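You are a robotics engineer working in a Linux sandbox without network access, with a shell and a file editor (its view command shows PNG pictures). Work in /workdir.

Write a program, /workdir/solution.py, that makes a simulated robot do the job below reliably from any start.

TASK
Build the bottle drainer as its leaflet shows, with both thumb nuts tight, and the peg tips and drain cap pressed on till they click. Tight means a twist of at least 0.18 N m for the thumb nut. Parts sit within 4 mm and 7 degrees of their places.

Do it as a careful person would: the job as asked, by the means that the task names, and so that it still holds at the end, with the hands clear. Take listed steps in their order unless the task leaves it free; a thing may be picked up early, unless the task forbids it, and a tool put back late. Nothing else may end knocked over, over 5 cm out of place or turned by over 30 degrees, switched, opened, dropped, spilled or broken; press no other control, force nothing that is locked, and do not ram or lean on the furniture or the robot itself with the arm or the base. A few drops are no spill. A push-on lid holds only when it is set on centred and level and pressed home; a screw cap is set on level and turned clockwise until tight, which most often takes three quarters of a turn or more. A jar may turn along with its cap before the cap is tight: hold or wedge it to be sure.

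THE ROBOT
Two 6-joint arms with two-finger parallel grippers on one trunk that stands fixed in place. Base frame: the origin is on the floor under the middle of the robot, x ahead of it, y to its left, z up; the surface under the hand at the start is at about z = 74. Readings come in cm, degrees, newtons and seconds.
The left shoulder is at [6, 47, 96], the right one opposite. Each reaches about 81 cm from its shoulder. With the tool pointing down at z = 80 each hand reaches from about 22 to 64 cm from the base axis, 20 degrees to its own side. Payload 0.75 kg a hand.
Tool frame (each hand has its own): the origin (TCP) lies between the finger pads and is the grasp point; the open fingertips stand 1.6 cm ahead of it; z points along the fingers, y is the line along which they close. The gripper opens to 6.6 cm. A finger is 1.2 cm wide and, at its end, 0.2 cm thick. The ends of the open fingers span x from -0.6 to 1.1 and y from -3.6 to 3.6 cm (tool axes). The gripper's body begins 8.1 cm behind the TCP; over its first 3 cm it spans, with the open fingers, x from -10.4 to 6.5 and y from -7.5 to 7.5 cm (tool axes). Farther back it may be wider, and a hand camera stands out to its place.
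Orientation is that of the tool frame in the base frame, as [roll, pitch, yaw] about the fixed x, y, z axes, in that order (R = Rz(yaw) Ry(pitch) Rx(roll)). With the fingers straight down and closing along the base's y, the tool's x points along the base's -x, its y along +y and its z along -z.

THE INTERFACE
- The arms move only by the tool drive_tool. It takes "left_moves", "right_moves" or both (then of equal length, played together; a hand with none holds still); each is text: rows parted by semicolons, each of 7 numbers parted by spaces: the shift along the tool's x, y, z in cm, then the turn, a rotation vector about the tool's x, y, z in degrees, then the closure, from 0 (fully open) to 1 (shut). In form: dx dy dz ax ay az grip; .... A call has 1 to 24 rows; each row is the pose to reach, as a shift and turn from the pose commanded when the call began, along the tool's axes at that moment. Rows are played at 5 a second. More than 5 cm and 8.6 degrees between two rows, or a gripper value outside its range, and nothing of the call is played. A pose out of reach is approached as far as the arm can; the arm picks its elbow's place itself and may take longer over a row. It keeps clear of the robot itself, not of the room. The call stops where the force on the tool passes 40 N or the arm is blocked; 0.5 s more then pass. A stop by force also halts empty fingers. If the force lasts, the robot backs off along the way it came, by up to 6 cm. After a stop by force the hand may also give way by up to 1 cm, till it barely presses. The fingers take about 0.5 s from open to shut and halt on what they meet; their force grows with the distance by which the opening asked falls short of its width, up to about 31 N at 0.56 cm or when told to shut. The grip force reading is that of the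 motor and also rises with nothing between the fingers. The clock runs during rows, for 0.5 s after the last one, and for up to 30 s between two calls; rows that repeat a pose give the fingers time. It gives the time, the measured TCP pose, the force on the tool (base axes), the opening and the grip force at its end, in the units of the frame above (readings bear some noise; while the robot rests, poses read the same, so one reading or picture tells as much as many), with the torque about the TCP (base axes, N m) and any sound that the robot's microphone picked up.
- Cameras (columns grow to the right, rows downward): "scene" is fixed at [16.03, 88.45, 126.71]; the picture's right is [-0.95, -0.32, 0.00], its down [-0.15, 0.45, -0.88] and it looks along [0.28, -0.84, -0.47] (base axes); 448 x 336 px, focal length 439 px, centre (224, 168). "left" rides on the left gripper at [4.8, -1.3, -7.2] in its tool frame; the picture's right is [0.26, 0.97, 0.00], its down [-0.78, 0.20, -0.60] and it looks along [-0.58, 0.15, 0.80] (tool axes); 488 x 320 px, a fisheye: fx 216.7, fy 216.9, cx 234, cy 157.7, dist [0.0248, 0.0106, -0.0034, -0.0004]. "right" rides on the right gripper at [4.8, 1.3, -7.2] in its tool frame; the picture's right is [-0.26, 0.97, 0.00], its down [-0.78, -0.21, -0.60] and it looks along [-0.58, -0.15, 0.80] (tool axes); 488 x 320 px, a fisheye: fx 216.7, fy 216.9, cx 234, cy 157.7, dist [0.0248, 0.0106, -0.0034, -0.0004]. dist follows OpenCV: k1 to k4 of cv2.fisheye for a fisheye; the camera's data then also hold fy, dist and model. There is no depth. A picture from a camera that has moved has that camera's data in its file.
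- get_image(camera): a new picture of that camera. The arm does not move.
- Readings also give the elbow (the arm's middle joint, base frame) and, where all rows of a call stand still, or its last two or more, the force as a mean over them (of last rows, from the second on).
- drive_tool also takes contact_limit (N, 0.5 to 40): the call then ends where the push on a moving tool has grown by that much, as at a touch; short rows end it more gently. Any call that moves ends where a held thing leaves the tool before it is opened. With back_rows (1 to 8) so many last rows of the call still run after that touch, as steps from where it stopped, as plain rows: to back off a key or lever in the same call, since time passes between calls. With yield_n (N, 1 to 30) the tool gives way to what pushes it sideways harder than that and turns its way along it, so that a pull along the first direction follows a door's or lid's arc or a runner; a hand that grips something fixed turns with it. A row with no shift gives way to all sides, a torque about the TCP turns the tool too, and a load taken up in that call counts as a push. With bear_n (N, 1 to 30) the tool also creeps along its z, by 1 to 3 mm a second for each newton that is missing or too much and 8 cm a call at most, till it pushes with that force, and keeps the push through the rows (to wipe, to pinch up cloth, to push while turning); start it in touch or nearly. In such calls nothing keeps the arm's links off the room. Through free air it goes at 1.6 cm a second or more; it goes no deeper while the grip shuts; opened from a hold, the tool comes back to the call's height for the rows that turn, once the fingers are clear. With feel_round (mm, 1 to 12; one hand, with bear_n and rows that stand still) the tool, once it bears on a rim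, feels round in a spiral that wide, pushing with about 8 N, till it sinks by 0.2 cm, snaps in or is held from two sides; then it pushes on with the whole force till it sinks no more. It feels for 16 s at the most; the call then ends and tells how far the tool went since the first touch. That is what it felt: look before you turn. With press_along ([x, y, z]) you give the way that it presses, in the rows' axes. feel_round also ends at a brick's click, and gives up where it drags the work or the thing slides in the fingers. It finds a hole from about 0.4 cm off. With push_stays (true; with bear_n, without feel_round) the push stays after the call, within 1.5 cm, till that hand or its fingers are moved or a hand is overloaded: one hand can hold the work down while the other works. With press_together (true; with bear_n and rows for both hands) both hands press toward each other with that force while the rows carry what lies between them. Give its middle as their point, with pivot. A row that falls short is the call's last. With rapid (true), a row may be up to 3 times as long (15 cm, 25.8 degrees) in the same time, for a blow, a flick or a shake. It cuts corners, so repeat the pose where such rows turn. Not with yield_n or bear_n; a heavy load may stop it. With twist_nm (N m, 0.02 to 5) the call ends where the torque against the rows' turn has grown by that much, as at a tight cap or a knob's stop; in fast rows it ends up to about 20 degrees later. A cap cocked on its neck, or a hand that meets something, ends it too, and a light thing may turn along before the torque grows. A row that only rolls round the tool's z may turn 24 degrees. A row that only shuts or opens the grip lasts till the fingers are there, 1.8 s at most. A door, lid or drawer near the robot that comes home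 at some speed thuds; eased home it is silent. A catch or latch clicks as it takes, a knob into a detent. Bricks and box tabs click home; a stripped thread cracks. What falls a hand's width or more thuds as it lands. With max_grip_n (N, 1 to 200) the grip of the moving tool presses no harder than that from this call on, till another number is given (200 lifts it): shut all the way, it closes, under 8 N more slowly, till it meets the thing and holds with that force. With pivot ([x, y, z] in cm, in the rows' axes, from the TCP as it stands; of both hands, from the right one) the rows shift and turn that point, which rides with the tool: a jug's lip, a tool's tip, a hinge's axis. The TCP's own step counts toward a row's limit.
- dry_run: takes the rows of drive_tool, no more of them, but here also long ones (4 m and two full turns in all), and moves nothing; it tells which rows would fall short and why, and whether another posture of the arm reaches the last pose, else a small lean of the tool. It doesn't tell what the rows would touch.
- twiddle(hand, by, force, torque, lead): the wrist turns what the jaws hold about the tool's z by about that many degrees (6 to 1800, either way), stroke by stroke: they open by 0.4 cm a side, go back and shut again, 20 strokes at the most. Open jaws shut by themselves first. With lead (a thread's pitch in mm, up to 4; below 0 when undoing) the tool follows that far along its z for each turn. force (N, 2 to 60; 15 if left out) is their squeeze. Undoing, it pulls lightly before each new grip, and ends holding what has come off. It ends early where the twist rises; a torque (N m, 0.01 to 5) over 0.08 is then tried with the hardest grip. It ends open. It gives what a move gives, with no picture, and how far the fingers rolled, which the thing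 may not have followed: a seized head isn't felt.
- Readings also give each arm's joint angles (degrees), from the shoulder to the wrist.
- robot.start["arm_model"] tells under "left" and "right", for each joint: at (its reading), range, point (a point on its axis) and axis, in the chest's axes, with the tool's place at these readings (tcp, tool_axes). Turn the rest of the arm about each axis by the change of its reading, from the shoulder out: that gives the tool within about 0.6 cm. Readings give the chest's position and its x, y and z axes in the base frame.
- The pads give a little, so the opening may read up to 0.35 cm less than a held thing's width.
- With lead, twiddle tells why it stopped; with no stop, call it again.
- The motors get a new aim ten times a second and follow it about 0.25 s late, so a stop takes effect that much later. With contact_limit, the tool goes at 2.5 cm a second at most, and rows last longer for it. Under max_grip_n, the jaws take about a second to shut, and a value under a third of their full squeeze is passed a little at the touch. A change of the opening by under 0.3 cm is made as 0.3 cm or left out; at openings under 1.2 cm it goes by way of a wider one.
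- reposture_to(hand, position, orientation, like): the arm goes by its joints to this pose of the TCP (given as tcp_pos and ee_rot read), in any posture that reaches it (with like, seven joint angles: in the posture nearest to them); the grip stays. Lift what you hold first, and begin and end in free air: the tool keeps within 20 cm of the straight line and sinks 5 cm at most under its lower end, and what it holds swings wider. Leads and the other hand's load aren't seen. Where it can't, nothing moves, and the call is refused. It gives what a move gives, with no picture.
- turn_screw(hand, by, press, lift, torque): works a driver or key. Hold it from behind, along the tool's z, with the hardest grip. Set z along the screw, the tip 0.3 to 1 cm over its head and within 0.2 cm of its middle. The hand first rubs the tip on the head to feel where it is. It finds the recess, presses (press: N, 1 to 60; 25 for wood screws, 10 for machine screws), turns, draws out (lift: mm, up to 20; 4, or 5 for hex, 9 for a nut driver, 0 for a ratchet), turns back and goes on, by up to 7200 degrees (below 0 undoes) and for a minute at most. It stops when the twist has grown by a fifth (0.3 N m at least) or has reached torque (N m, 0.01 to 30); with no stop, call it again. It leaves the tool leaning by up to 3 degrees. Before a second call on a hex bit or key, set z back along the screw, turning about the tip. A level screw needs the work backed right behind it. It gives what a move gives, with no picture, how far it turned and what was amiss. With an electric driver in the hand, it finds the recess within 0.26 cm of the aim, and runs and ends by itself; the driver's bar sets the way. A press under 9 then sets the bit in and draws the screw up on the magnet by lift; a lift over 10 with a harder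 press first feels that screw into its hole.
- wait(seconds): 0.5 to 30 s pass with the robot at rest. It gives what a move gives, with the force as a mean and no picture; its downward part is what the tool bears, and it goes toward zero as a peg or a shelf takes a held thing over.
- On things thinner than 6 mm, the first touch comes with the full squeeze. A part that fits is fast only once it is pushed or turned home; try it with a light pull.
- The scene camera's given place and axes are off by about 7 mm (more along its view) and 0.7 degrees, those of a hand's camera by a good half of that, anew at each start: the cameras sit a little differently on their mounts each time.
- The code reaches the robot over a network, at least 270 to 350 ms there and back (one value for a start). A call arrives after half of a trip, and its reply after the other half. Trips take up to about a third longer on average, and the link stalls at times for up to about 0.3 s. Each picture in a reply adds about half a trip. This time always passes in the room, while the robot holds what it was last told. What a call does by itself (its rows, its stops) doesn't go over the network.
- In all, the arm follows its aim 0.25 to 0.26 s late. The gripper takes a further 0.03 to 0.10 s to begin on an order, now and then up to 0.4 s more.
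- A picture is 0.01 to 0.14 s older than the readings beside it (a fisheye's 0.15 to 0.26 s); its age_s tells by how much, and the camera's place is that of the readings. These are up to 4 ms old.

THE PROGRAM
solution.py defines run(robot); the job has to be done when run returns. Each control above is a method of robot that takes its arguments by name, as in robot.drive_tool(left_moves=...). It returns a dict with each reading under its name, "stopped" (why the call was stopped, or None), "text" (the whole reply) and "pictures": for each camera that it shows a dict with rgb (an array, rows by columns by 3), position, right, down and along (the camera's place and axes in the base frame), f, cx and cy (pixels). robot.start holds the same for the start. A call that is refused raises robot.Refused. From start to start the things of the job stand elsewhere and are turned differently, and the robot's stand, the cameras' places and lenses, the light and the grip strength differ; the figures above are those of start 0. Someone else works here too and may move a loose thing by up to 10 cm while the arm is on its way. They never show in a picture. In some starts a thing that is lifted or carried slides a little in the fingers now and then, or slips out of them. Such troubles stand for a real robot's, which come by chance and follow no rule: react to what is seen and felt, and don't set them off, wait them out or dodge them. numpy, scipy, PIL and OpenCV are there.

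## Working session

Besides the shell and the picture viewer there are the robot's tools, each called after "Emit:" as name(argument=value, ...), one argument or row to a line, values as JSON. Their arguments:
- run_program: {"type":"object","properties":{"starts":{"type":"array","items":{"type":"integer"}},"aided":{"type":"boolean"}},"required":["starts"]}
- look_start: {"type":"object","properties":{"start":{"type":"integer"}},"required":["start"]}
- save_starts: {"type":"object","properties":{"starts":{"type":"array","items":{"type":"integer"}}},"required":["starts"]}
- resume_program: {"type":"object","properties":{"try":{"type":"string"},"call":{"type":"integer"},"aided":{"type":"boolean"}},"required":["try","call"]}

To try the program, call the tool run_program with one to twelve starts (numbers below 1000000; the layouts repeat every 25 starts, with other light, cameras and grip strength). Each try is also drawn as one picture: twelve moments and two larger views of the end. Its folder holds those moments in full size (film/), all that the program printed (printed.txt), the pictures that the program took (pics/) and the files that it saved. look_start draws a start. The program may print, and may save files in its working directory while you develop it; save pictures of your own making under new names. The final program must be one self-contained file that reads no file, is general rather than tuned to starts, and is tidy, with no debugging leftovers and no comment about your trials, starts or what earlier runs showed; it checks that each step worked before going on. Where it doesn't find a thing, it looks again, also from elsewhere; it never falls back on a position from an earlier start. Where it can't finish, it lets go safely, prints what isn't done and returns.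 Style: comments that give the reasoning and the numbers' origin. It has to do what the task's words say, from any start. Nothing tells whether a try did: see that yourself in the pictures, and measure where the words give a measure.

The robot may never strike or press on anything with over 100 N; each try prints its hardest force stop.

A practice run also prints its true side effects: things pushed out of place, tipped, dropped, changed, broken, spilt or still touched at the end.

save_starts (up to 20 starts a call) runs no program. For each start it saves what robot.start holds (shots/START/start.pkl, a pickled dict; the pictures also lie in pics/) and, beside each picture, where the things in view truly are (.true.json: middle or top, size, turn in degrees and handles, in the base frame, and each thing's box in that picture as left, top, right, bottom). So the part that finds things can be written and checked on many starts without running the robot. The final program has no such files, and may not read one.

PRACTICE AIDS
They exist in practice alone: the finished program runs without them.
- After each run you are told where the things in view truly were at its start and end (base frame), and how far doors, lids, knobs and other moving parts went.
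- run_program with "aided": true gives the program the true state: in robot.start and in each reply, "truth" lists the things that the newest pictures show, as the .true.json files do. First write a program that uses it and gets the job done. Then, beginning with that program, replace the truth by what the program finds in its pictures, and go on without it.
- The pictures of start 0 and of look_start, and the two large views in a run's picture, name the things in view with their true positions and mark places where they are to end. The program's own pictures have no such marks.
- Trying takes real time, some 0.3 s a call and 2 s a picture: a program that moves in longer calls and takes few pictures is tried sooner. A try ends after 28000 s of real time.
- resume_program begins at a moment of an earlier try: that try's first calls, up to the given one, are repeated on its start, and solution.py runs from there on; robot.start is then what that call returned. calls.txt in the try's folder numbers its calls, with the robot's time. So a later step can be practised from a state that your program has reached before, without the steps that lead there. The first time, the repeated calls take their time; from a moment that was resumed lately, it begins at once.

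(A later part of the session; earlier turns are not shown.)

```bash
cd /workdir && ls && wc -l src/*.py && cat src/a_geom.py src/b_arm.py
```

```text
build.py
dev
ed.py
lg.sh
mont.py
o0
o1
pics
runs
shots
sm.py
solution.py
src
st.py
start0
t1.py
t10.py
t11.py
t12.py
t13.py
t14.py
t15.py
t2.py
t3.py
t4.py
t5.py
t6.py
t7.py
t8.py
t9.py
tt.py
v
   94 src/a_geom.py
  212 src/b_arm.py
  209 src/c_base.py
  110 src/d_shapes.py
   37 src/e_parts.py
  144 src/f_see.py
  178 src/g_scene.py
  210 src/h_rig.py
  208 src/i_plan.py
  128 src/j_hands.py
  130 src/k_fit.py
   78 src/l_job.py
 1738 total
from collections import namedtuple
from functools import lru_cache, partial
from itertools import product

import cv2
import numpy as np
from scipy import ndimage
from scipy.spatial.transform import Rotation

TABLE = 74.0  # from the robot's description; the calibration makes this plane the table
EX, EY, EZ = np.eye(3)
inv = np.linalg.inv


class Failed(Exception):
    """A step did not work; the caller may try it another way."""


# ---------------------------------------------------------------- geometry
# Lengths are in cm, angles in degrees. A pose is a 4 x 4 matrix; most helpers also take stacks of them.

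def norm(v):
    return np.sqrt(np.einsum('...i,...i', v, v))


def unit(v):
    return v / (norm(v)[..., None] + 1e-12)


def wrap(angle, period=360):
    return (angle + period / 2) % period - period / 2


def heading(v):
    return np.degrees(np.arctan2(v[..., 1], v[..., 0]))


def between(a, b):
    return np.degrees(np.arccos(np.clip((unit(a) * unit(b)).sum(-1), -1, 1)))


def shift(*v):
    """The pose that only shifts, by one vector or by its three components."""
    v = np.asarray(v[0], float) if len(v) == 1 else np.stack(np.broadcast_arrays(*v), -1)
    T = np.tile(np.eye(4), v.shape[:-1] + (1, 1))
    T[..., :3, 3] = v
    return T


def turn(axis, angle):
    """The pose that only turns, about 'x', 'y' or 'z'."""
    i, j = {'x': (1, 2), 'y': (2, 0), 'z': (0, 1)}[axis]
    c, s = np.cos(np.radians(angle)), np.sin(np.radians(angle))
    T = np.tile(np.eye(4), np.shape(angle) + (1, 1))
    T[..., i, i], T[..., i, j], T[..., j, i], T[..., j, j] = c, -s, s, c
    return T


def pose(v):
    """The pose for six numbers: a shift and a rotation vector."""
    v = np.asarray(v, float)
    T = shift(v[..., :3])
    T[..., :3, :3] = Rotation.from_rotvec(np.radians(v[..., 3:]).reshape(-1, 3)).as_matrix().reshape(
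        v.shape[:-1] + (3, 3))
    return T


def six(T):
    """The six numbers of a pose."""
    w = Rotation.from_matrix(T[..., :3, :3].reshape(-1, 3, 3)).as_rotvec(degrees=True)
    return np.concatenate([T[..., :3, 3], w.reshape(T.shape[:-2] + (3,))], -1)


def apply(T, points):
    """Points (n x 3) carried by a pose, or by each pose of a stack."""
    points = np.asarray(points, float)
    if points.ndim == 1:
        return T[..., :3, :3] @ points + T[..., :3, 3]
    return points @ np.swapaxes(T[..., :3, :3], -1, -2) + T[..., None, :3, 3]


def flat(x, y, yaw=0, height=0):
    """An upright pose on or over the table."""
    return shift(x, y, TABLE + height) @ turn('z', yaw)


def attitude(tilt, azimuth, roll):
    """The tool leaning from straight down towards an azimuth; without roll its camera is on the near side."""
    return turn('z', azimuth) @ turn('y', 180 - tilt) @ turn('z', roll)


def grid(*axes):
    """All combinations of the given values, one array for each axis."""
    return [a.ravel() for a in np.meshgrid(*axes, indexing='ij')]
# ---------------------------------------------------------------- the arms
# Link lengths and joint ranges are those of robot.start["arm_model"], the ranges less a margin. The elbow
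# keeps away from the stretched arm (11 degrees) and the wrist from the straight one, where it would spin.
UPPER_ARM, FOREARM, HAND_LENGTH = np.array([5.955, 0, 30.0]), 30.0, 19.97
JOINT_LOW, JOINT_HIGH = np.array([-100, -60, 33, -168, 11, -170]), np.array([100, 69, 150, 168, 122, 170])
OPENING = 6.6
# A joint at rest is off its command by a sag, per unit of load(), and by its friction against the way it
# last went; beyond the motor the link bends a little more. All three were measured on these arms (degrees).
SAG = np.array([0, 1.3, 0.42, 0.3, 0.3, 0])
FRICTION = np.array([0.14, 1.08, 0.38, 0.1, 0.22, 0.2])
FLEX = np.array([0, 0.1, 0.45, 0.2, 0, 0])
STIFFNESS = np.array([370, 370, 370, 300, 300, 100])  # N cm for each degree off the command, from pushes on the table


def links(q):
    """Elbow, wrist and tool poses from the shoulder, for joint angles q."""
    q = np.moveaxis(np.asarray(q, float), -1, 0)
    elbow = turn('z', q[0]) @ turn('y', q[1]) @ shift(UPPER_ARM)
    wrist = elbow @ turn('y', q[2]) @ shift(FOREARM * EZ) @ turn('z', q[3])
    return elbow, wrist, wrist @ turn('y', q[4]) @ turn('z', q[5]) @ shift(HAND_LENGTH * EZ)


def joints(T):
    """Joint angles (elbow up, wrist bent forward) for a tool pose from the shoulder; stretched if too far."""
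    w = T[..., :3, 3] - HAND_LENGTH * T[..., :3, 2]
    upper, crook = norm(UPPER_ARM), np.arctan2(UPPER_ARM[0], UPPER_ARM[2])
    bend = np.arccos(np.clip((norm(w) ** 2 - upper ** 2 - FOREARM ** 2) / (2 * upper * FOREARM), -1, 0.975))
    lift = (np.arctan2(norm(w[..., :2]), w[..., 2])
            - np.arctan2(FOREARM * np.sin(bend), upper + FOREARM * np.cos(bend)))
    W = turn('y', -np.degrees(lift + bend)) @ turn('z', -heading(w)) @ T
    return np.degrees(np.stack([
        np.arctan2(w[..., 1], w[..., 0]), lift - crook, bend + crook, np.arctan2(W[..., 1, 2], W[..., 0, 2]),
        np.arccos(np.clip(W[..., 2, 2], -1, 1)), np.arctan2(W[..., 2, 1], -W[..., 2, 0])], -1))


def load(q):
    """The share of its greatest weight torque that each joint bears, with the mass at the links' middles."""
    elbow, wrist, tool = links(q)
    e, w = elbow[..., :3, 3], wrist[..., :3, 3]
    hand = 8 * tool[..., :3, 2]

    def torque(lever, axis):
        return (np.cross(lever, -EZ) * axis).sum(-1)

    none = np.zeros(e.shape[:-1])
    return np.stack([none, torque(0.87 * e + 1.35 * w + hand, elbow[..., :3, 1]) / 80,
                     torque(1.35 * (w - e) + hand, elbow[..., :3, 1]) / 40,
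                     torque(hand, wrist[..., :3, 2]) / 8, torque(hand, wrist[..., :3, 1]) / 8, none], -1)


@lru_cache
def hand(sign, width):
    """The hand's shape and the balls that fill it, as the other hand's camera shows it; the body has 0.6 cm to spare."""
    fingers = [block(half, (outer - inner) / 2, low, high, shift(0, side * (width + inner + outer) / 2, 0))
               for side in (-1, 1)
               for low, high, half, inner, outer in ((0.6, 1.7, 0.9, 0, 0.55), (-0.7, 0.6, 1.3, 0, 1.2),
                                                     (-2.5, -0.7, 1.9, 0.1, 1.9), (-5, -2.5, 2.8, 0.3, 2.7),
                                                     (-8, -5, 3.1, 0.4, 3.1))]
    solid = Solid(fingers + [block(2.7, 8.6, -11.4, -7.4), block(2.6, 1.6, -10, -6.8, shift(5.1, -1.3 * sign, 0)),
                             block(5.5, 3.5, -15, -9.5, shift(-7.3, 0, 0)), rod(4, -24, -10)])
    return solid, solid.balls(0.25)


class Arm:
    """One arm. Joint angles are the motors'; tool() and solve() turn them into true poses and back."""

    def __init__(self, robot, side):
        self.robot, self.side = robot, side
        self.sign = s = 1 if side == 'left' else -1
        self.shoulder = np.array([6, 47 * s, 96.0])
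        self.signs = np.array([-s, 1, 1, -s, 1, -s])  # the left arm reads three joints the other way round
        # The camera's mount as described; errors are six joint offsets, then the mount's and the shoulder's.
        self.mount = shift(4.8, -1.3 * s, -7.2)
        self.mount[:3, :3] = Rotation.from_matrix(
            [[0.256 * s, -0.776, -0.577], [0.967, 0.206 * s, 0.153 * s], [0, -0.597, 0.802]]).as_matrix()
        self.errors = np.zeros(18)
        self.closure = 0.0
        self.clicks = 0
        self.held = self.grasp = self.leg = None  # the thing in the hand, its pose there, and the plan it was taken by
        self.read(robot.start)
        self.aim = None  # the commanded angles; unknown at the start and after a stop
        self.goal = self.q  # the angles that the command is meant to bring about
        self.way = np.zeros(6)

    def read(self, reply):
        self.reply = reply
        T = shift(np.array(reply[self.side + '_tcp_pos']) - self.shoulder)
        T[:3, :3] = Rotation.from_euler('xyz', reply[self.side + '_ee_rot'], degrees=True).as_matrix()
        self.q = joints(T)  # finer than the joint readings, which are rounded to 0.1 degrees
        self.clicks += any(sound in line for line in reply.get('text', '').split('\n') if line.startswith('heard')
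                           for sound in ('snap', 'click'))
        self.width = reply[self.side + '_width']
        self.force = np.array(reply.get(self.side + '_mean force', reply[self.side + '_wrist_force']))

    def tool(self, q=None, errors=None):
        q = self.q if q is None else q
        e = self.errors if errors is None else errors
        return shift(self.shoulder) @ pose(e[..., 12:]) @ links(q + e[..., :6] + FLEX * load(q))[2]

    def eye(self, errors=None):
        """The camera's pose in the tool frame."""
        return self.mount @ pose((self.errors if errors is None else errors)[..., 6:12])

    def solve(self, T):
        q = joints(inv(shift(self.shoulder) @ pose(self.errors[12:])) @ T) - self.errors[:6]
        return q - FLEX * load(q)

    @staticmethod
    def slack(q):
        """How far the nearest joint is from the end of its range; below zero the pose is out of reach."""
        return np.minimum(q - JOINT_LOW, JOINT_HIGH - q).min(-1)

    def balls(self, q, width, kind=None, grasp=None):
        """Centres and radii of balls over hand, forearm and a held part, for a stack of angles."""
        elbow, wrist, tool = shift(self.shoulder) @ pose(self.errors[12:]) @ links(q + self.errors[:6] + FLEX * load(q))
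        own = hand(self.sign, round(min(width, OPENING), 1))[1]
        centres = [apply(tool, own[:, :3]), np.linspace(elbow[:, :3, 3], wrist[:, :3, 3], 7, axis=1)]
        radii = [own[:, 3], np.full(7, 5.0)]
        if kind is not None:
            centres.append(apply(tool @ grasp, kind.balls[:, :3]))
            radii.append(kind.balls[:, 3])
        return np.concatenate(centres, 1), np.concatenate(radii)

    def pieces(self, q=None):
        """Hand and forearm as pieces of a solid."""
        q = self.q if q is None else q
        _, wrist, tool = links(q + self.errors[:6])
        T = self.tool(q)
        return (hand(self.sign, round(self.width, 1))[0].at(T) + [rod(4.5, -FOREARM - 4, 3, T @ inv(tool) @ wrist)])

    def reposture(self, q):
        """Command angles outright, which makes the command known again."""
        T = links(q)[2]
        self.read(self.robot.reposture_to(
            hand=self.side, position=(T[:3, 3] + self.shoulder).tolist(),
            orientation=Rotation.from_matrix(T[:3, :3]).as_euler('xyz', degrees=True).tolist(),
            like=np.insert(q * self.signs, 2, 0).tolist()))
        self.aim = q

    def play(self, rows, **options):
        """Play rows of six numbers; tells whether they ran to their end."""
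        text = '; '.join(' '.join('%.4f' % x for x in [*row, self.closure]) for row in rows)
        self.read(self.robot.drive_tool(**{self.side + '_moves': text}, **options))
        short = self.reply['stopped'] or 'out of reach' in self.reply['text']
        if short:
            self.aim, self.goal = None, self.q
        return not short

    def send(self, aims, **options):
        """Play commanded angles as rows, with rows put in between where a step is too long for one."""
        if self.aim is None:
            self.reposture(self.q - SAG * load(self.q))
        rows = [self.aim]
        for aim in aims:
            T = links(np.linspace(rows[-1], aim, 9))[2]
            step = six(inv(T[:-1]) @ T[1:]) * 8
            count = int(max(norm(step[:, :3]).max() / 4.8, norm(step[:, 3:]).max() / 8.3)) + 1
            rows += list(np.linspace(rows[-1], aim, count + 1)[1:])
        for part in np.array_split(rows[1:], (len(rows) - 2) // 24 + 1):
            if not self.play(six(inv(links(self.aim)[2]) @ links(part)[2]), **options):
                return False
            self.aim = part[-1]
        return True

    def lead(self, path):
        """The commands that make the joints follow a path: ahead of it by their sag and friction."""
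        aims = []
        for q, sag in zip(path, SAG * load(np.array(path))):
            # A joint's lead swings over within 0.1 degrees of travel, so that a resting joint is left alone.
            self.way = np.clip(self.way + (q - self.goal) / 0.05, -1, 1)
            aims.append(q - sag + FRICTION * self.way)
            self.goal = q
        return aims

    def follow(self, path, rest=0):
        """Move along joint angles and rest for some rows."""
        if not self.send(self.lead(list(path) + [path[-1]] * rest)):
            raise Failed('the %s arm was stopped: %s' % (self.side, self.reply['stopped'] or 'out of reach'))

    def line(self, goal, step, start=None):
        """Joint angles along the straight line to a tool pose, step cm (or four times as many degrees) apart."""
        start = self.tool(self.goal) if start is None else start
        whole = six(inv(start) @ goal)
        count = int(max(norm(whole[:3]), norm(whole[3:]) / 4) / step) + 1
        return self.solve(start @ pose(np.linspace(0, 1, count + 1)[1:, None] * whole))

    def slide(self, goal, step=1.0, rest=0):
        self.follow(self.line(goal, step), rest)

    def creep(self, goal, step, point=(0, 0, 0)):
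        """Slide on in free air, allowing for how far a point of the tool is now off where it should be."""
        miss = apply(self.tool(self.goal), point) - apply(self.tool(), point)
        self.slide(shift(np.clip(miss * (0.6, 0.6, 1), -0.5, 0.5)) @ goal, step, rest=1)  # sideways, part of it is jitter

    def jaws(self, width, rows=2):
        """Open or shut the fingers where the hand stands, or with no rows as it next moves."""
        self.closure = float(np.clip(1 - width / OPENING, 0, 1))
        if rows:
            self.play(np.zeros((rows, 6)))

    def strain(self, point, force):
        """The offsets of the command with which the joints put just this force on a point.

        A command that merely lay deeper would push sideways as hard as down, since the arm is not equally
        stiff in all directions.
        """
        T = self.tool(self.q + np.eye(6) * 0.01) @ inv(self.tool())
        return (apply(T, point) - point) @ force / np.radians(0.01) / STIFFNESS

    def part(self):
        """The pose of the part in the hand."""
        return self.tool() @ self.grasp
```

```bash
cd /workdir && cat src/j_hands.py src/k_fit.py src/l_job.py
```

```text
# ---------------------------------------------------------------- handling parts

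class Lost(Failed):
    """A part is not where it was thought to be."""


IN_HAND = 0.3, 0.06, 0.3, 0.8, 4, 1.2  # how far a part may be off in the fingers, along and about the tool's axes


class Hands(Planner):
    """Takes, carries and lets go of parts."""
    last_place = None  # where a hand last went for something

    def stand_off(self, arm, tool, solid, width):
        """The best pose near a grip to come from or go to, with the open fingers sliding in their own plane."""
        angle, length = grid(np.arange(-60, 61, 15), (4, 5, 7, 10))
        ways = -length[:, None] * (tool @ turn('y', angle))[:, :3, 2]
        q = arm.solve(shift(np.linspace(ways / 8, ways, 8)) @ tool)
        gap = self.clearance(arm, q.reshape(-1, 6), solid, width).reshape(8, -1)
        merit = (10 * np.minimum(gap.min(0), 0.3) + np.minimum(gap[-1], 1.5) + np.minimum(arm.slack(q).min(0), 0)
                 - 0.1 * abs(length - 5) - abs(angle) / 100 + 0.5 * ways[:, 2] / length)
        return shift(ways[merit.argmax()]) @ tool

    def take(self, thing, leg, giver=None):
        """Look at a part from close by, then grip it where it is seen."""
        arm, kind = leg.arm, thing.kind
        self.last_place = leg.start[:3, 3]
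        tool = leg.start @ leg.grasp
        off = self.stand_off(arm, tool, self.obstacles(giver and arm), leg.width + WIDE)
        q, way_back = arm.solve(np.array([off, tool])), (off - tool)[:3, 3]
        if not giver:
            self.make_room(arm, q, leg.width + WIDE)
        arm.jaws(leg.width + WIDE, rows=0)
        self.travel(arm, q[0], rest=2)
        picture = self.snap(arm)
        T = self.scene.base.pose
        if kind is not BASE:
            T, share, _ = fit_thing(kind, leg.start, [picture], IN_HAND if giver else thing.play(),
                                    giver and giver.tool(), Solid(self.scene.pieces([thing])))
            trace('take', kind, [picture], T, 'share', share, 'off', six(inv(leg.start) @ T))  # DEV
            if share < sure(kind):
                raise Lost('the %s is not where it was' % kind.name)
        tool = T @ leg.grasp
        arm.slide(shift(0.5 * way_back) @ tool, 0.7)
        arm.creep(tool, 0.5)
        arm.jaws(0)
        if abs(arm.width - leg.width + 0.1) > 0.3:
            raise Failed('the %s was not gripped' % kind.name)
        arm.leg = leg
        arm.grasp = shift((inv(arm.tool()) @ tool)[:3, 3] * (1, 0, 1)) @ inv(leg.grasp)  # the fingers centre it
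        say('gripped', arm.width, six(inv(arm.tool()) @ tool))  # DEV

    def lift(self, thing, leg):
        arm = leg.arm
        arm.held, thing.pose = thing, None
        arm.slide(shift(3 * leg.start[:3, 2]) @ arm.tool(arm.goal), 0.5)

    def let_go(self, arm, thing):
        """Open the fingers a little and draw the hand off the thing."""
        width = arm.width + 0.1 + AJAR
        solid = Solid(self.obstacles(arm, [thing]).pieces + thing.kind.solid.at(arm.part()))
        arm.jaws(width)
        arm.held = None
        arm.slide(self.stand_off(arm, arm.tool(arm.goal), solid, width), 0.8, rest=1)

    def hand_over(self, thing, first, second):
        giver = first.arm
        q = giver.solve(first.end @ inv(giver.grasp))
        self.make_room(giver, [q], first.width, thing.kind, giver.grasp)
        self.travel(giver, q)
        self.take(thing, second, giver)
        second.arm.held = thing
        self.let_go(giver, thing)

    def set_down(self, thing, leg):
        arm, tool = leg.arm, leg.end @ leg.grasp
        self.make_room(arm, [arm.solve(tool)], leg.width + AJAR)
        self.travel(arm, arm.solve(shift(1.5 * EZ) @ tool))
        arm.slide(shift(-0.05 * EZ) @ tool, 0.4, rest=1)
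        self.let_go(arm, thing)
        thing.pose, thing.holder = leg.end, None

    def fetch(self, thing, legs):
        """Follow a route until the part is in the hand of its last leg."""
        if not legs:
            raise Failed('no hand can take the %s there' % thing.kind.name)
        if thing.pose is not None:
            self.take(thing, legs[0])
            self.lift(thing, legs[0])
        if len(legs) == 2 and legs[0].end[2, 3] > TABLE + 1:
            self.hand_over(thing, *legs)
        elif len(legs) == 2:
            self.set_down(thing, legs[0])
            self.fetch(thing, legs[1:])
        return legs[-1]

    def slide_base(self):
        """Draw the base nearer by one of its sockets, after moving small parts out of its way."""
        goal, in_the_way, space = self.base_goal()
        base = self.scene.base
        if norm(goal[:3, 3] - base.pose[:3, 3]) < 1:
            return
        for thing in in_the_way:
            self.set_down(thing, self.fetch(thing, self.parking(thing, goal, space)))
        legs = self.route(base, goal, 3)[1]
        if not legs:
            return
        leg, = legs
        self.take(base, leg)
        self.make_room(leg.arm, leg.arm.line(goal @ leg.grasp, 2), leg.width)
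        leg.arm.slide(goal @ leg.grasp, 0.4)
        self.base_touched()
        moved = leg.arm.tool() @ leg.arm.grasp
        self.stands[-1] = np.r_[moved[:2, 3], heading(moved[:3, 0])]
        self.scene.move_base(flat(*self.stands[-1]))
        leg.arm.follow([leg.arm.q])
        self.let_go(leg.arm, base)
        for roll in (60, -60):
            self.look_down(leg.arm, *moved[:2, 3], roll)
            self.snap(leg.arm)
        say('slid', goal[:2, 3], moved[:2, 3], heading(moved[:3, 0]), self.stands[-2:])  # DEV

    def bring_forward(self):
        """Move the small parts that the finished rail would cut off."""
        base = self.scene.base.pose
        for thing in self.scene.of(NUT) + self.scene.of(BOX) + self.scene.of(TIP):
            if self.cost_later(thing, thing.pose, base) > AWKWARD + 1 and (legs := self.parking(thing, base, ())):
                self.set_down(thing, self.fetch(thing, legs))
# ---------------------------------------------------------------- fitting parts

FEET = {BAR: ((-12, 0, 0), (12, 0, 0)), HOOP: ((-3.75, 0, 0), (3.75, 0, 0))}  # all others enter with their middle
RESTS_ON = {BAR: POST, NUT: POST, DIVIDER: BOX, TIP: PEG}
TWIST = 0.25  # N m: the 0.18 that the task asks for, and a margin for the arm's rough sense of torque


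class Fitter(Hands):
    """Puts the part in a hand in its place on the base."""

    def tool_at(self, arm, place, height, yaw=0):
        """The tool pose that holds the part at a height over its place."""
        return shift(height * EZ) @ self.scene.base.pose @ place @ turn('z', yaw) @ inv(arm.grasp)

    @staticmethod
    def height(arm, place):
        return arm.part()[2, 3] - TABLE - place[2, 3]

    def sight_in(self, arm, place):
        """Measure with both hands' cameras where the part in the hand and its seat truly are; gives the seat."""
        kind, other, scene = arm.held.kind, self.other(arm), self.scene
        busy = arm.pieces(arm.solve(self.tool_at(arm, place, 0)))
        pictures, feet = [self.snap(arm)], FEET.get(kind, ((0, 0, 0),))
        points = np.concatenate([apply(shift(-depth * EZ) @ arm.part(), feet) for depth in (0.4, 0.8)])
        for _ in range(2):
            pictures.append(self.observe(other, points, pictures, busy, but=[arm.held]))
            self.settle(pictures)
            T, share, doubt = fit_thing(kind, arm.part(), pictures, IN_HAND, arm.tool(), Solid(scene.pieces()), 0.3)
            lever = (apply(arm.tool() @ NUDGES @ inv(arm.tool()) @ T, feet) - apply(T, feet))[..., :2] / 1e-3
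            unsure = np.sqrt(np.einsum('ifk,ij,jfk->f', lever, doubt, lever).max())
            trace('sight', kind, pictures, T, 'share', share, 'unsure %.3f' % unsure, 'off', six(inv(arm.tool()) @ T @ inv(arm.grasp)), 'foot', T[:3, 3] - arm.part()[:3, 3])  # DEV
            if share > sure(kind) and unsure < 0.1:
                break
        arm.grasp = inv(arm.tool()) @ T
        # What the part rests on has some play in its own socket, so the seat goes with it.
        goal, offsets = scene.base.pose @ place, []
        for under, foot in product(scene.of(RESTS_ON.get(kind)), apply(goal, feet)):
            if norm(foot[:2] - under.pose[:2, 3]) < 1:
                cover = Solid(scene.pieces([under]) + kind.solid.at(T))
                seen, share, _ = fit_thing(under.kind, under.pose, pictures, (0.04, 0.04, 0.03, 0.5, 0.5, 1), None, cover, 0.3)
                offsets.append((apply(seen @ inv(under.pose), foot) - foot) * (1, 1, 0) * (share > sure(under.kind)))
                say('under', share, offsets[-1][:2])  # DEV
        return inv(scene.base.pose) @ shift(np.mean(offsets or [0 * EZ], 0)) @ goal

    def enter(self, arm, place):
        """Lower the part till it has entered its seat, and look anew whenever it lands beside it; gives the seat."""
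        kind = arm.held.kind
        entry = HANDLING[kind].entry
        for _ in range(3):
            arm.slide(self.tool_at(arm, place, entry + 1), 0.4, rest=2)
            seat = self.sight_in(arm, place)
            # The arm is so soft that going 1.3 cm against a rim takes only about 6 N.
            for height in (entry + 0.5, entry + 0.15, max(entry - 1.3, 0)):
                arm.creep(self.tool_at(arm, seat, height), 0.18, arm.grasp[:3, 3])
            say('in', six(inv(self.scene.base.pose @ seat) @ arm.part())[:3], 'entry', entry)  # DEV
            if self.height(arm, seat) < entry - 0.3 * min(entry, 2):
                return seat
        raise Failed('the %s did not enter its seat' % kind.name)

    def press(self, arm, seat, force):
        """Push the part straight down with a force; with none, take the strain off."""
        here = arm.solve(self.tool_at(arm, seat, self.height(arm, seat) + (-0.1 if force else 0.05)))
        arm.follow([here + arm.strain(arm.part()[:3, 3], -force * EZ)], rest=2)
        say('press', force, six(inv(self.scene.base.pose @ seat) @ arm.part())[:3]) if force else 0  # DEV

    def click(self, arm, seat):
        """Press ever harder till the part is heard to snap on; push fits take 6 to 24 N."""
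        for force in (8, 11, 14, 17, 20, 24):
            if not arm.clicks:
                self.press(arm, seat, force)
        if not arm.clicks:
            raise Failed('the %s did not click' % arm.held.kind.name)

    def screw(self, arm, seat):
        """Turn the nut clockwise about its stud, stroke by stroke, till two strokes in a row stop at the twist."""
        leg, nut = arm.leg, arm.held
        self.travel(self.other(arm), self.home(self.other(arm)))
        yaws = np.arange(-330, 331, 5.0)
        q = arm.solve(self.tool_at(arm, seat, 0.3, yaws))
        barred = yaws[(arm.slack(q) < 1) | (self.clearance(arm, q, self.obstacles(arm, [nut]), leg.width + AJAR) < 0.1)]
        low, high = barred[barred < 0].max(initial=-330) + 5, barred[barred > 0].min(initial=330) - 5
        yaw, turned, stops = 0, 0, 0
        say('range', low, high)  # DEV
        while turned < 3600:  # the thread above the bar has less than ten turns
            before = arm.tool()
            through = arm.send(arm.lead(arm.solve(self.tool_at(arm, seat, 0.15, np.arange(yaw, low - 1, -5)))), twist_nm=TWIST)
            stroke = yaw - low if through else (20 - heading((arm.tool() @ inv(before))[:3, 0])) % 360 - 20
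            say('stroke %.0f %.0f' % (stroke, turned + stroke), six(inv(self.scene.base.pose @ seat) @ arm.part())[:3], arm.reply[arm.side + '_wrist_torque'][2], arm.width)  # DEV
            turned, stops = turned + stroke, (stops * (stroke < 30) + 1) * (not through)
            if stops == 2:
                return
            arm.jaws(leg.width + AJAR)
            arm.grasp = inv(leg.grasp)
            arm.follow(arm.solve(self.tool_at(arm, seat, 0.5, np.r_[np.arange(yaw - stroke, high, 8), high])), rest=1)
            self.base_touched()
            picture = self.snap(arm)
            T, share, _ = fit_thing(NUT, self.scene.base.pose @ seat @ shift(0.3 * EZ), [picture], (0.05, 0.05, 0.4, 0, 0, 0), slip=0.5)  # DEV
            trace('nut', NUT, [picture], T, share, six(inv(self.scene.base.pose @ seat) @ T)[:3], self.stands[-1])  # DEV
            yaw = high
            arm.creep(self.tool_at(arm, seat, 0.3, yaw), 0.2, arm.grasp[:3, 3])
            arm.jaws(0)
            if abs(arm.width - leg.width + 0.1) > 0.3:
                raise Failed('the thumb nut is not on its stud')
        raise Failed('the thumb nut did not get tight')

    def insert(self, thing, leg):
        arm, kind, scene = leg.arm, thing.kind, self.scene
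        handling, place = HANDLING[kind], inv(scene.base.pose) @ leg.end
        q = arm.solve(np.array([self.tool_at(arm, place, height) for height in (handling.entry + 2, 0)]))
        self.make_room(arm, q, leg.width + AJAR, kind, arm.grasp)
        self.travel(arm, q[0])
        arm.clicks = 0
        seat = self.enter(arm, place)
        if kind is NUT:
            self.screw(arm, seat)
        else:
            if kind in (CAP, TIP):
                self.click(arm, seat)
            else:
                arm.creep(self.tool_at(arm, seat, 0), 0.25, arm.grasp[:3, 3])
                self.press(arm, seat, handling.push)
            self.press(arm, seat, 0)
        thing.place, thing.holder = place, None
        scene.move_base(scene.base.pose)
        self.base_touched()
        self.let_go(arm, thing)
        pictures = [self.snap(arm), self.snap(self.other(arm))]
        self.settle(pictures)
        T, share, _ = fit_thing(kind, thing.pose, pictures, (0.1, 0.1, 0.5, 2, 2, 1), None, Solid(scene.pieces([thing])), 0.3)
        trace('done', kind, pictures, T, 'share', share, six(inv(thing.pose) @ T), 'true', true_off(thing, scene.base.pose))  # DEV
# ---------------------------------------------------------------- the job

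class Job(Fitter):
    """The leaflet's steps in their order, each tried again from a new look if it fails."""

    def look_again(self, near):
        """Look round a point from several sides, then over the whole mat, till every part is accounted for."""
        scene, pictures = self.scene, []
        self.base_touched()
        close = [(*(near[:2] + off), roll) for off, roll in (((-7, 0), 0), ((3, 7), 70), ((3, -7), -70))]
        for wide in (False, True):
            for arm in self.arms:
                if not arm.held:
                    whole = [(*(scene.mat[:2, 3] + (x, arm.sign * y)), arm.sign * roll) for x, y, roll in (
                        (-12, 8, 90), (-12, 32, 60), (12, 30, 60), (12, 8, 10), (-14, 12, 0), (-6, 32, -20), (6, 18, -90))]
                    pictures += [self.snap(arm) for view in (whole if wide else close) if self.look_down(arm, *view)]
                    self.travel(arm, self.home(arm))
            self.settle(pictures)
            scene.review(pictures, near)
            scene.survey(pictures)
            say('looked again', near, [kind.name for kind in ORDER if scene.lacks(kind)]); keep((pictures, scene, near), 'look%d.pkl' % SPY.n)  # DEV
            if not any(map(scene.lacks, ORDER)):
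                return

    def recover(self):
        """Bring both hands up and clear, and find out how things lie where the trouble was."""
        near = self.last_place
        for arm in self.arms:
            arm.play(np.zeros((2, 6)))
            if arm.held and arm.width < 0.15:  # it has slipped out, perhaps back into where it came from
                near, arm.held.pose = arm.part()[:3, 3], arm.leg.start
                if arm.held.pose[2, 3] > TABLE + 1 or norm(near - arm.held.pose[:3, 3]) > 8:
                    self.scene.things.remove(arm.held)
                arm.held = None
            if span(arm.goal, self.home(arm)) > 3:
                if not arm.held and arm.closure == 1:
                    arm.jaws(arm.width + AJAR)
                self.travel(arm, self.home(arm))
        if near is not None and not any(arm.held for arm in self.arms):
            self.look_again(np.r_[near[:2], TABLE])

    def insist(self, step, *arguments):
        for attempt in range(5):
            self.whim = 0.5 * attempt
            try:
                return step(*arguments)
            except Failed as trouble:
                say('TROUBLE', step.__name__, trouble)  # DEV
                if attempt == 4:
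                    raise
                self.recover()

    def fit(self, kind, place):
        """Fit the part of a kind that is in a hand, or else the one that is the easiest to bring."""
        goal = self.scene.base.pose @ place
        things = [arm.held for arm in self.arms if arm.held] or [t for t in self.scene.of(kind) if t.place is None]
        if not things:
            raise Failed('no %s was found' % kind.name)
        routes = {thing: self.route(thing, goal, HANDLING[kind].entry + 2) for thing in things}
        thing = min(things, key=lambda each: routes[each][0])
        say('=====', kind.name, legs_text(routes[thing][1]), routes[thing][0])  # DEV
        leg = self.fetch(thing, routes[thing][1])
        self.insert(thing, leg._replace(end=self.scene.base.pose @ place @ inv(goal) @ leg.end))

    def build(self):
        scene = self.scene
        for kind in ORDER:
            if kind is CAP:
                self.insist(self.slide_base)
            if kind is POST:
                self.insist(self.bring_forward)
            # The far places first, so that the arm need not reach over the parts that it has fitted.
            side = np.mean([thing.pose[1, 3] for thing in scene.of(kind)] or [0])
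            shoulder = self.arms[int(side < 0)].shoulder
            for place in sorted(HANDLING[kind].places, key=lambda T: -norm(apply(scene.base.pose, T[:3, 3]) - shoulder)):
                self.insist(self.fit, kind, place)
        for arm in self.arms:
            self.travel(arm, self.home(arm))
```

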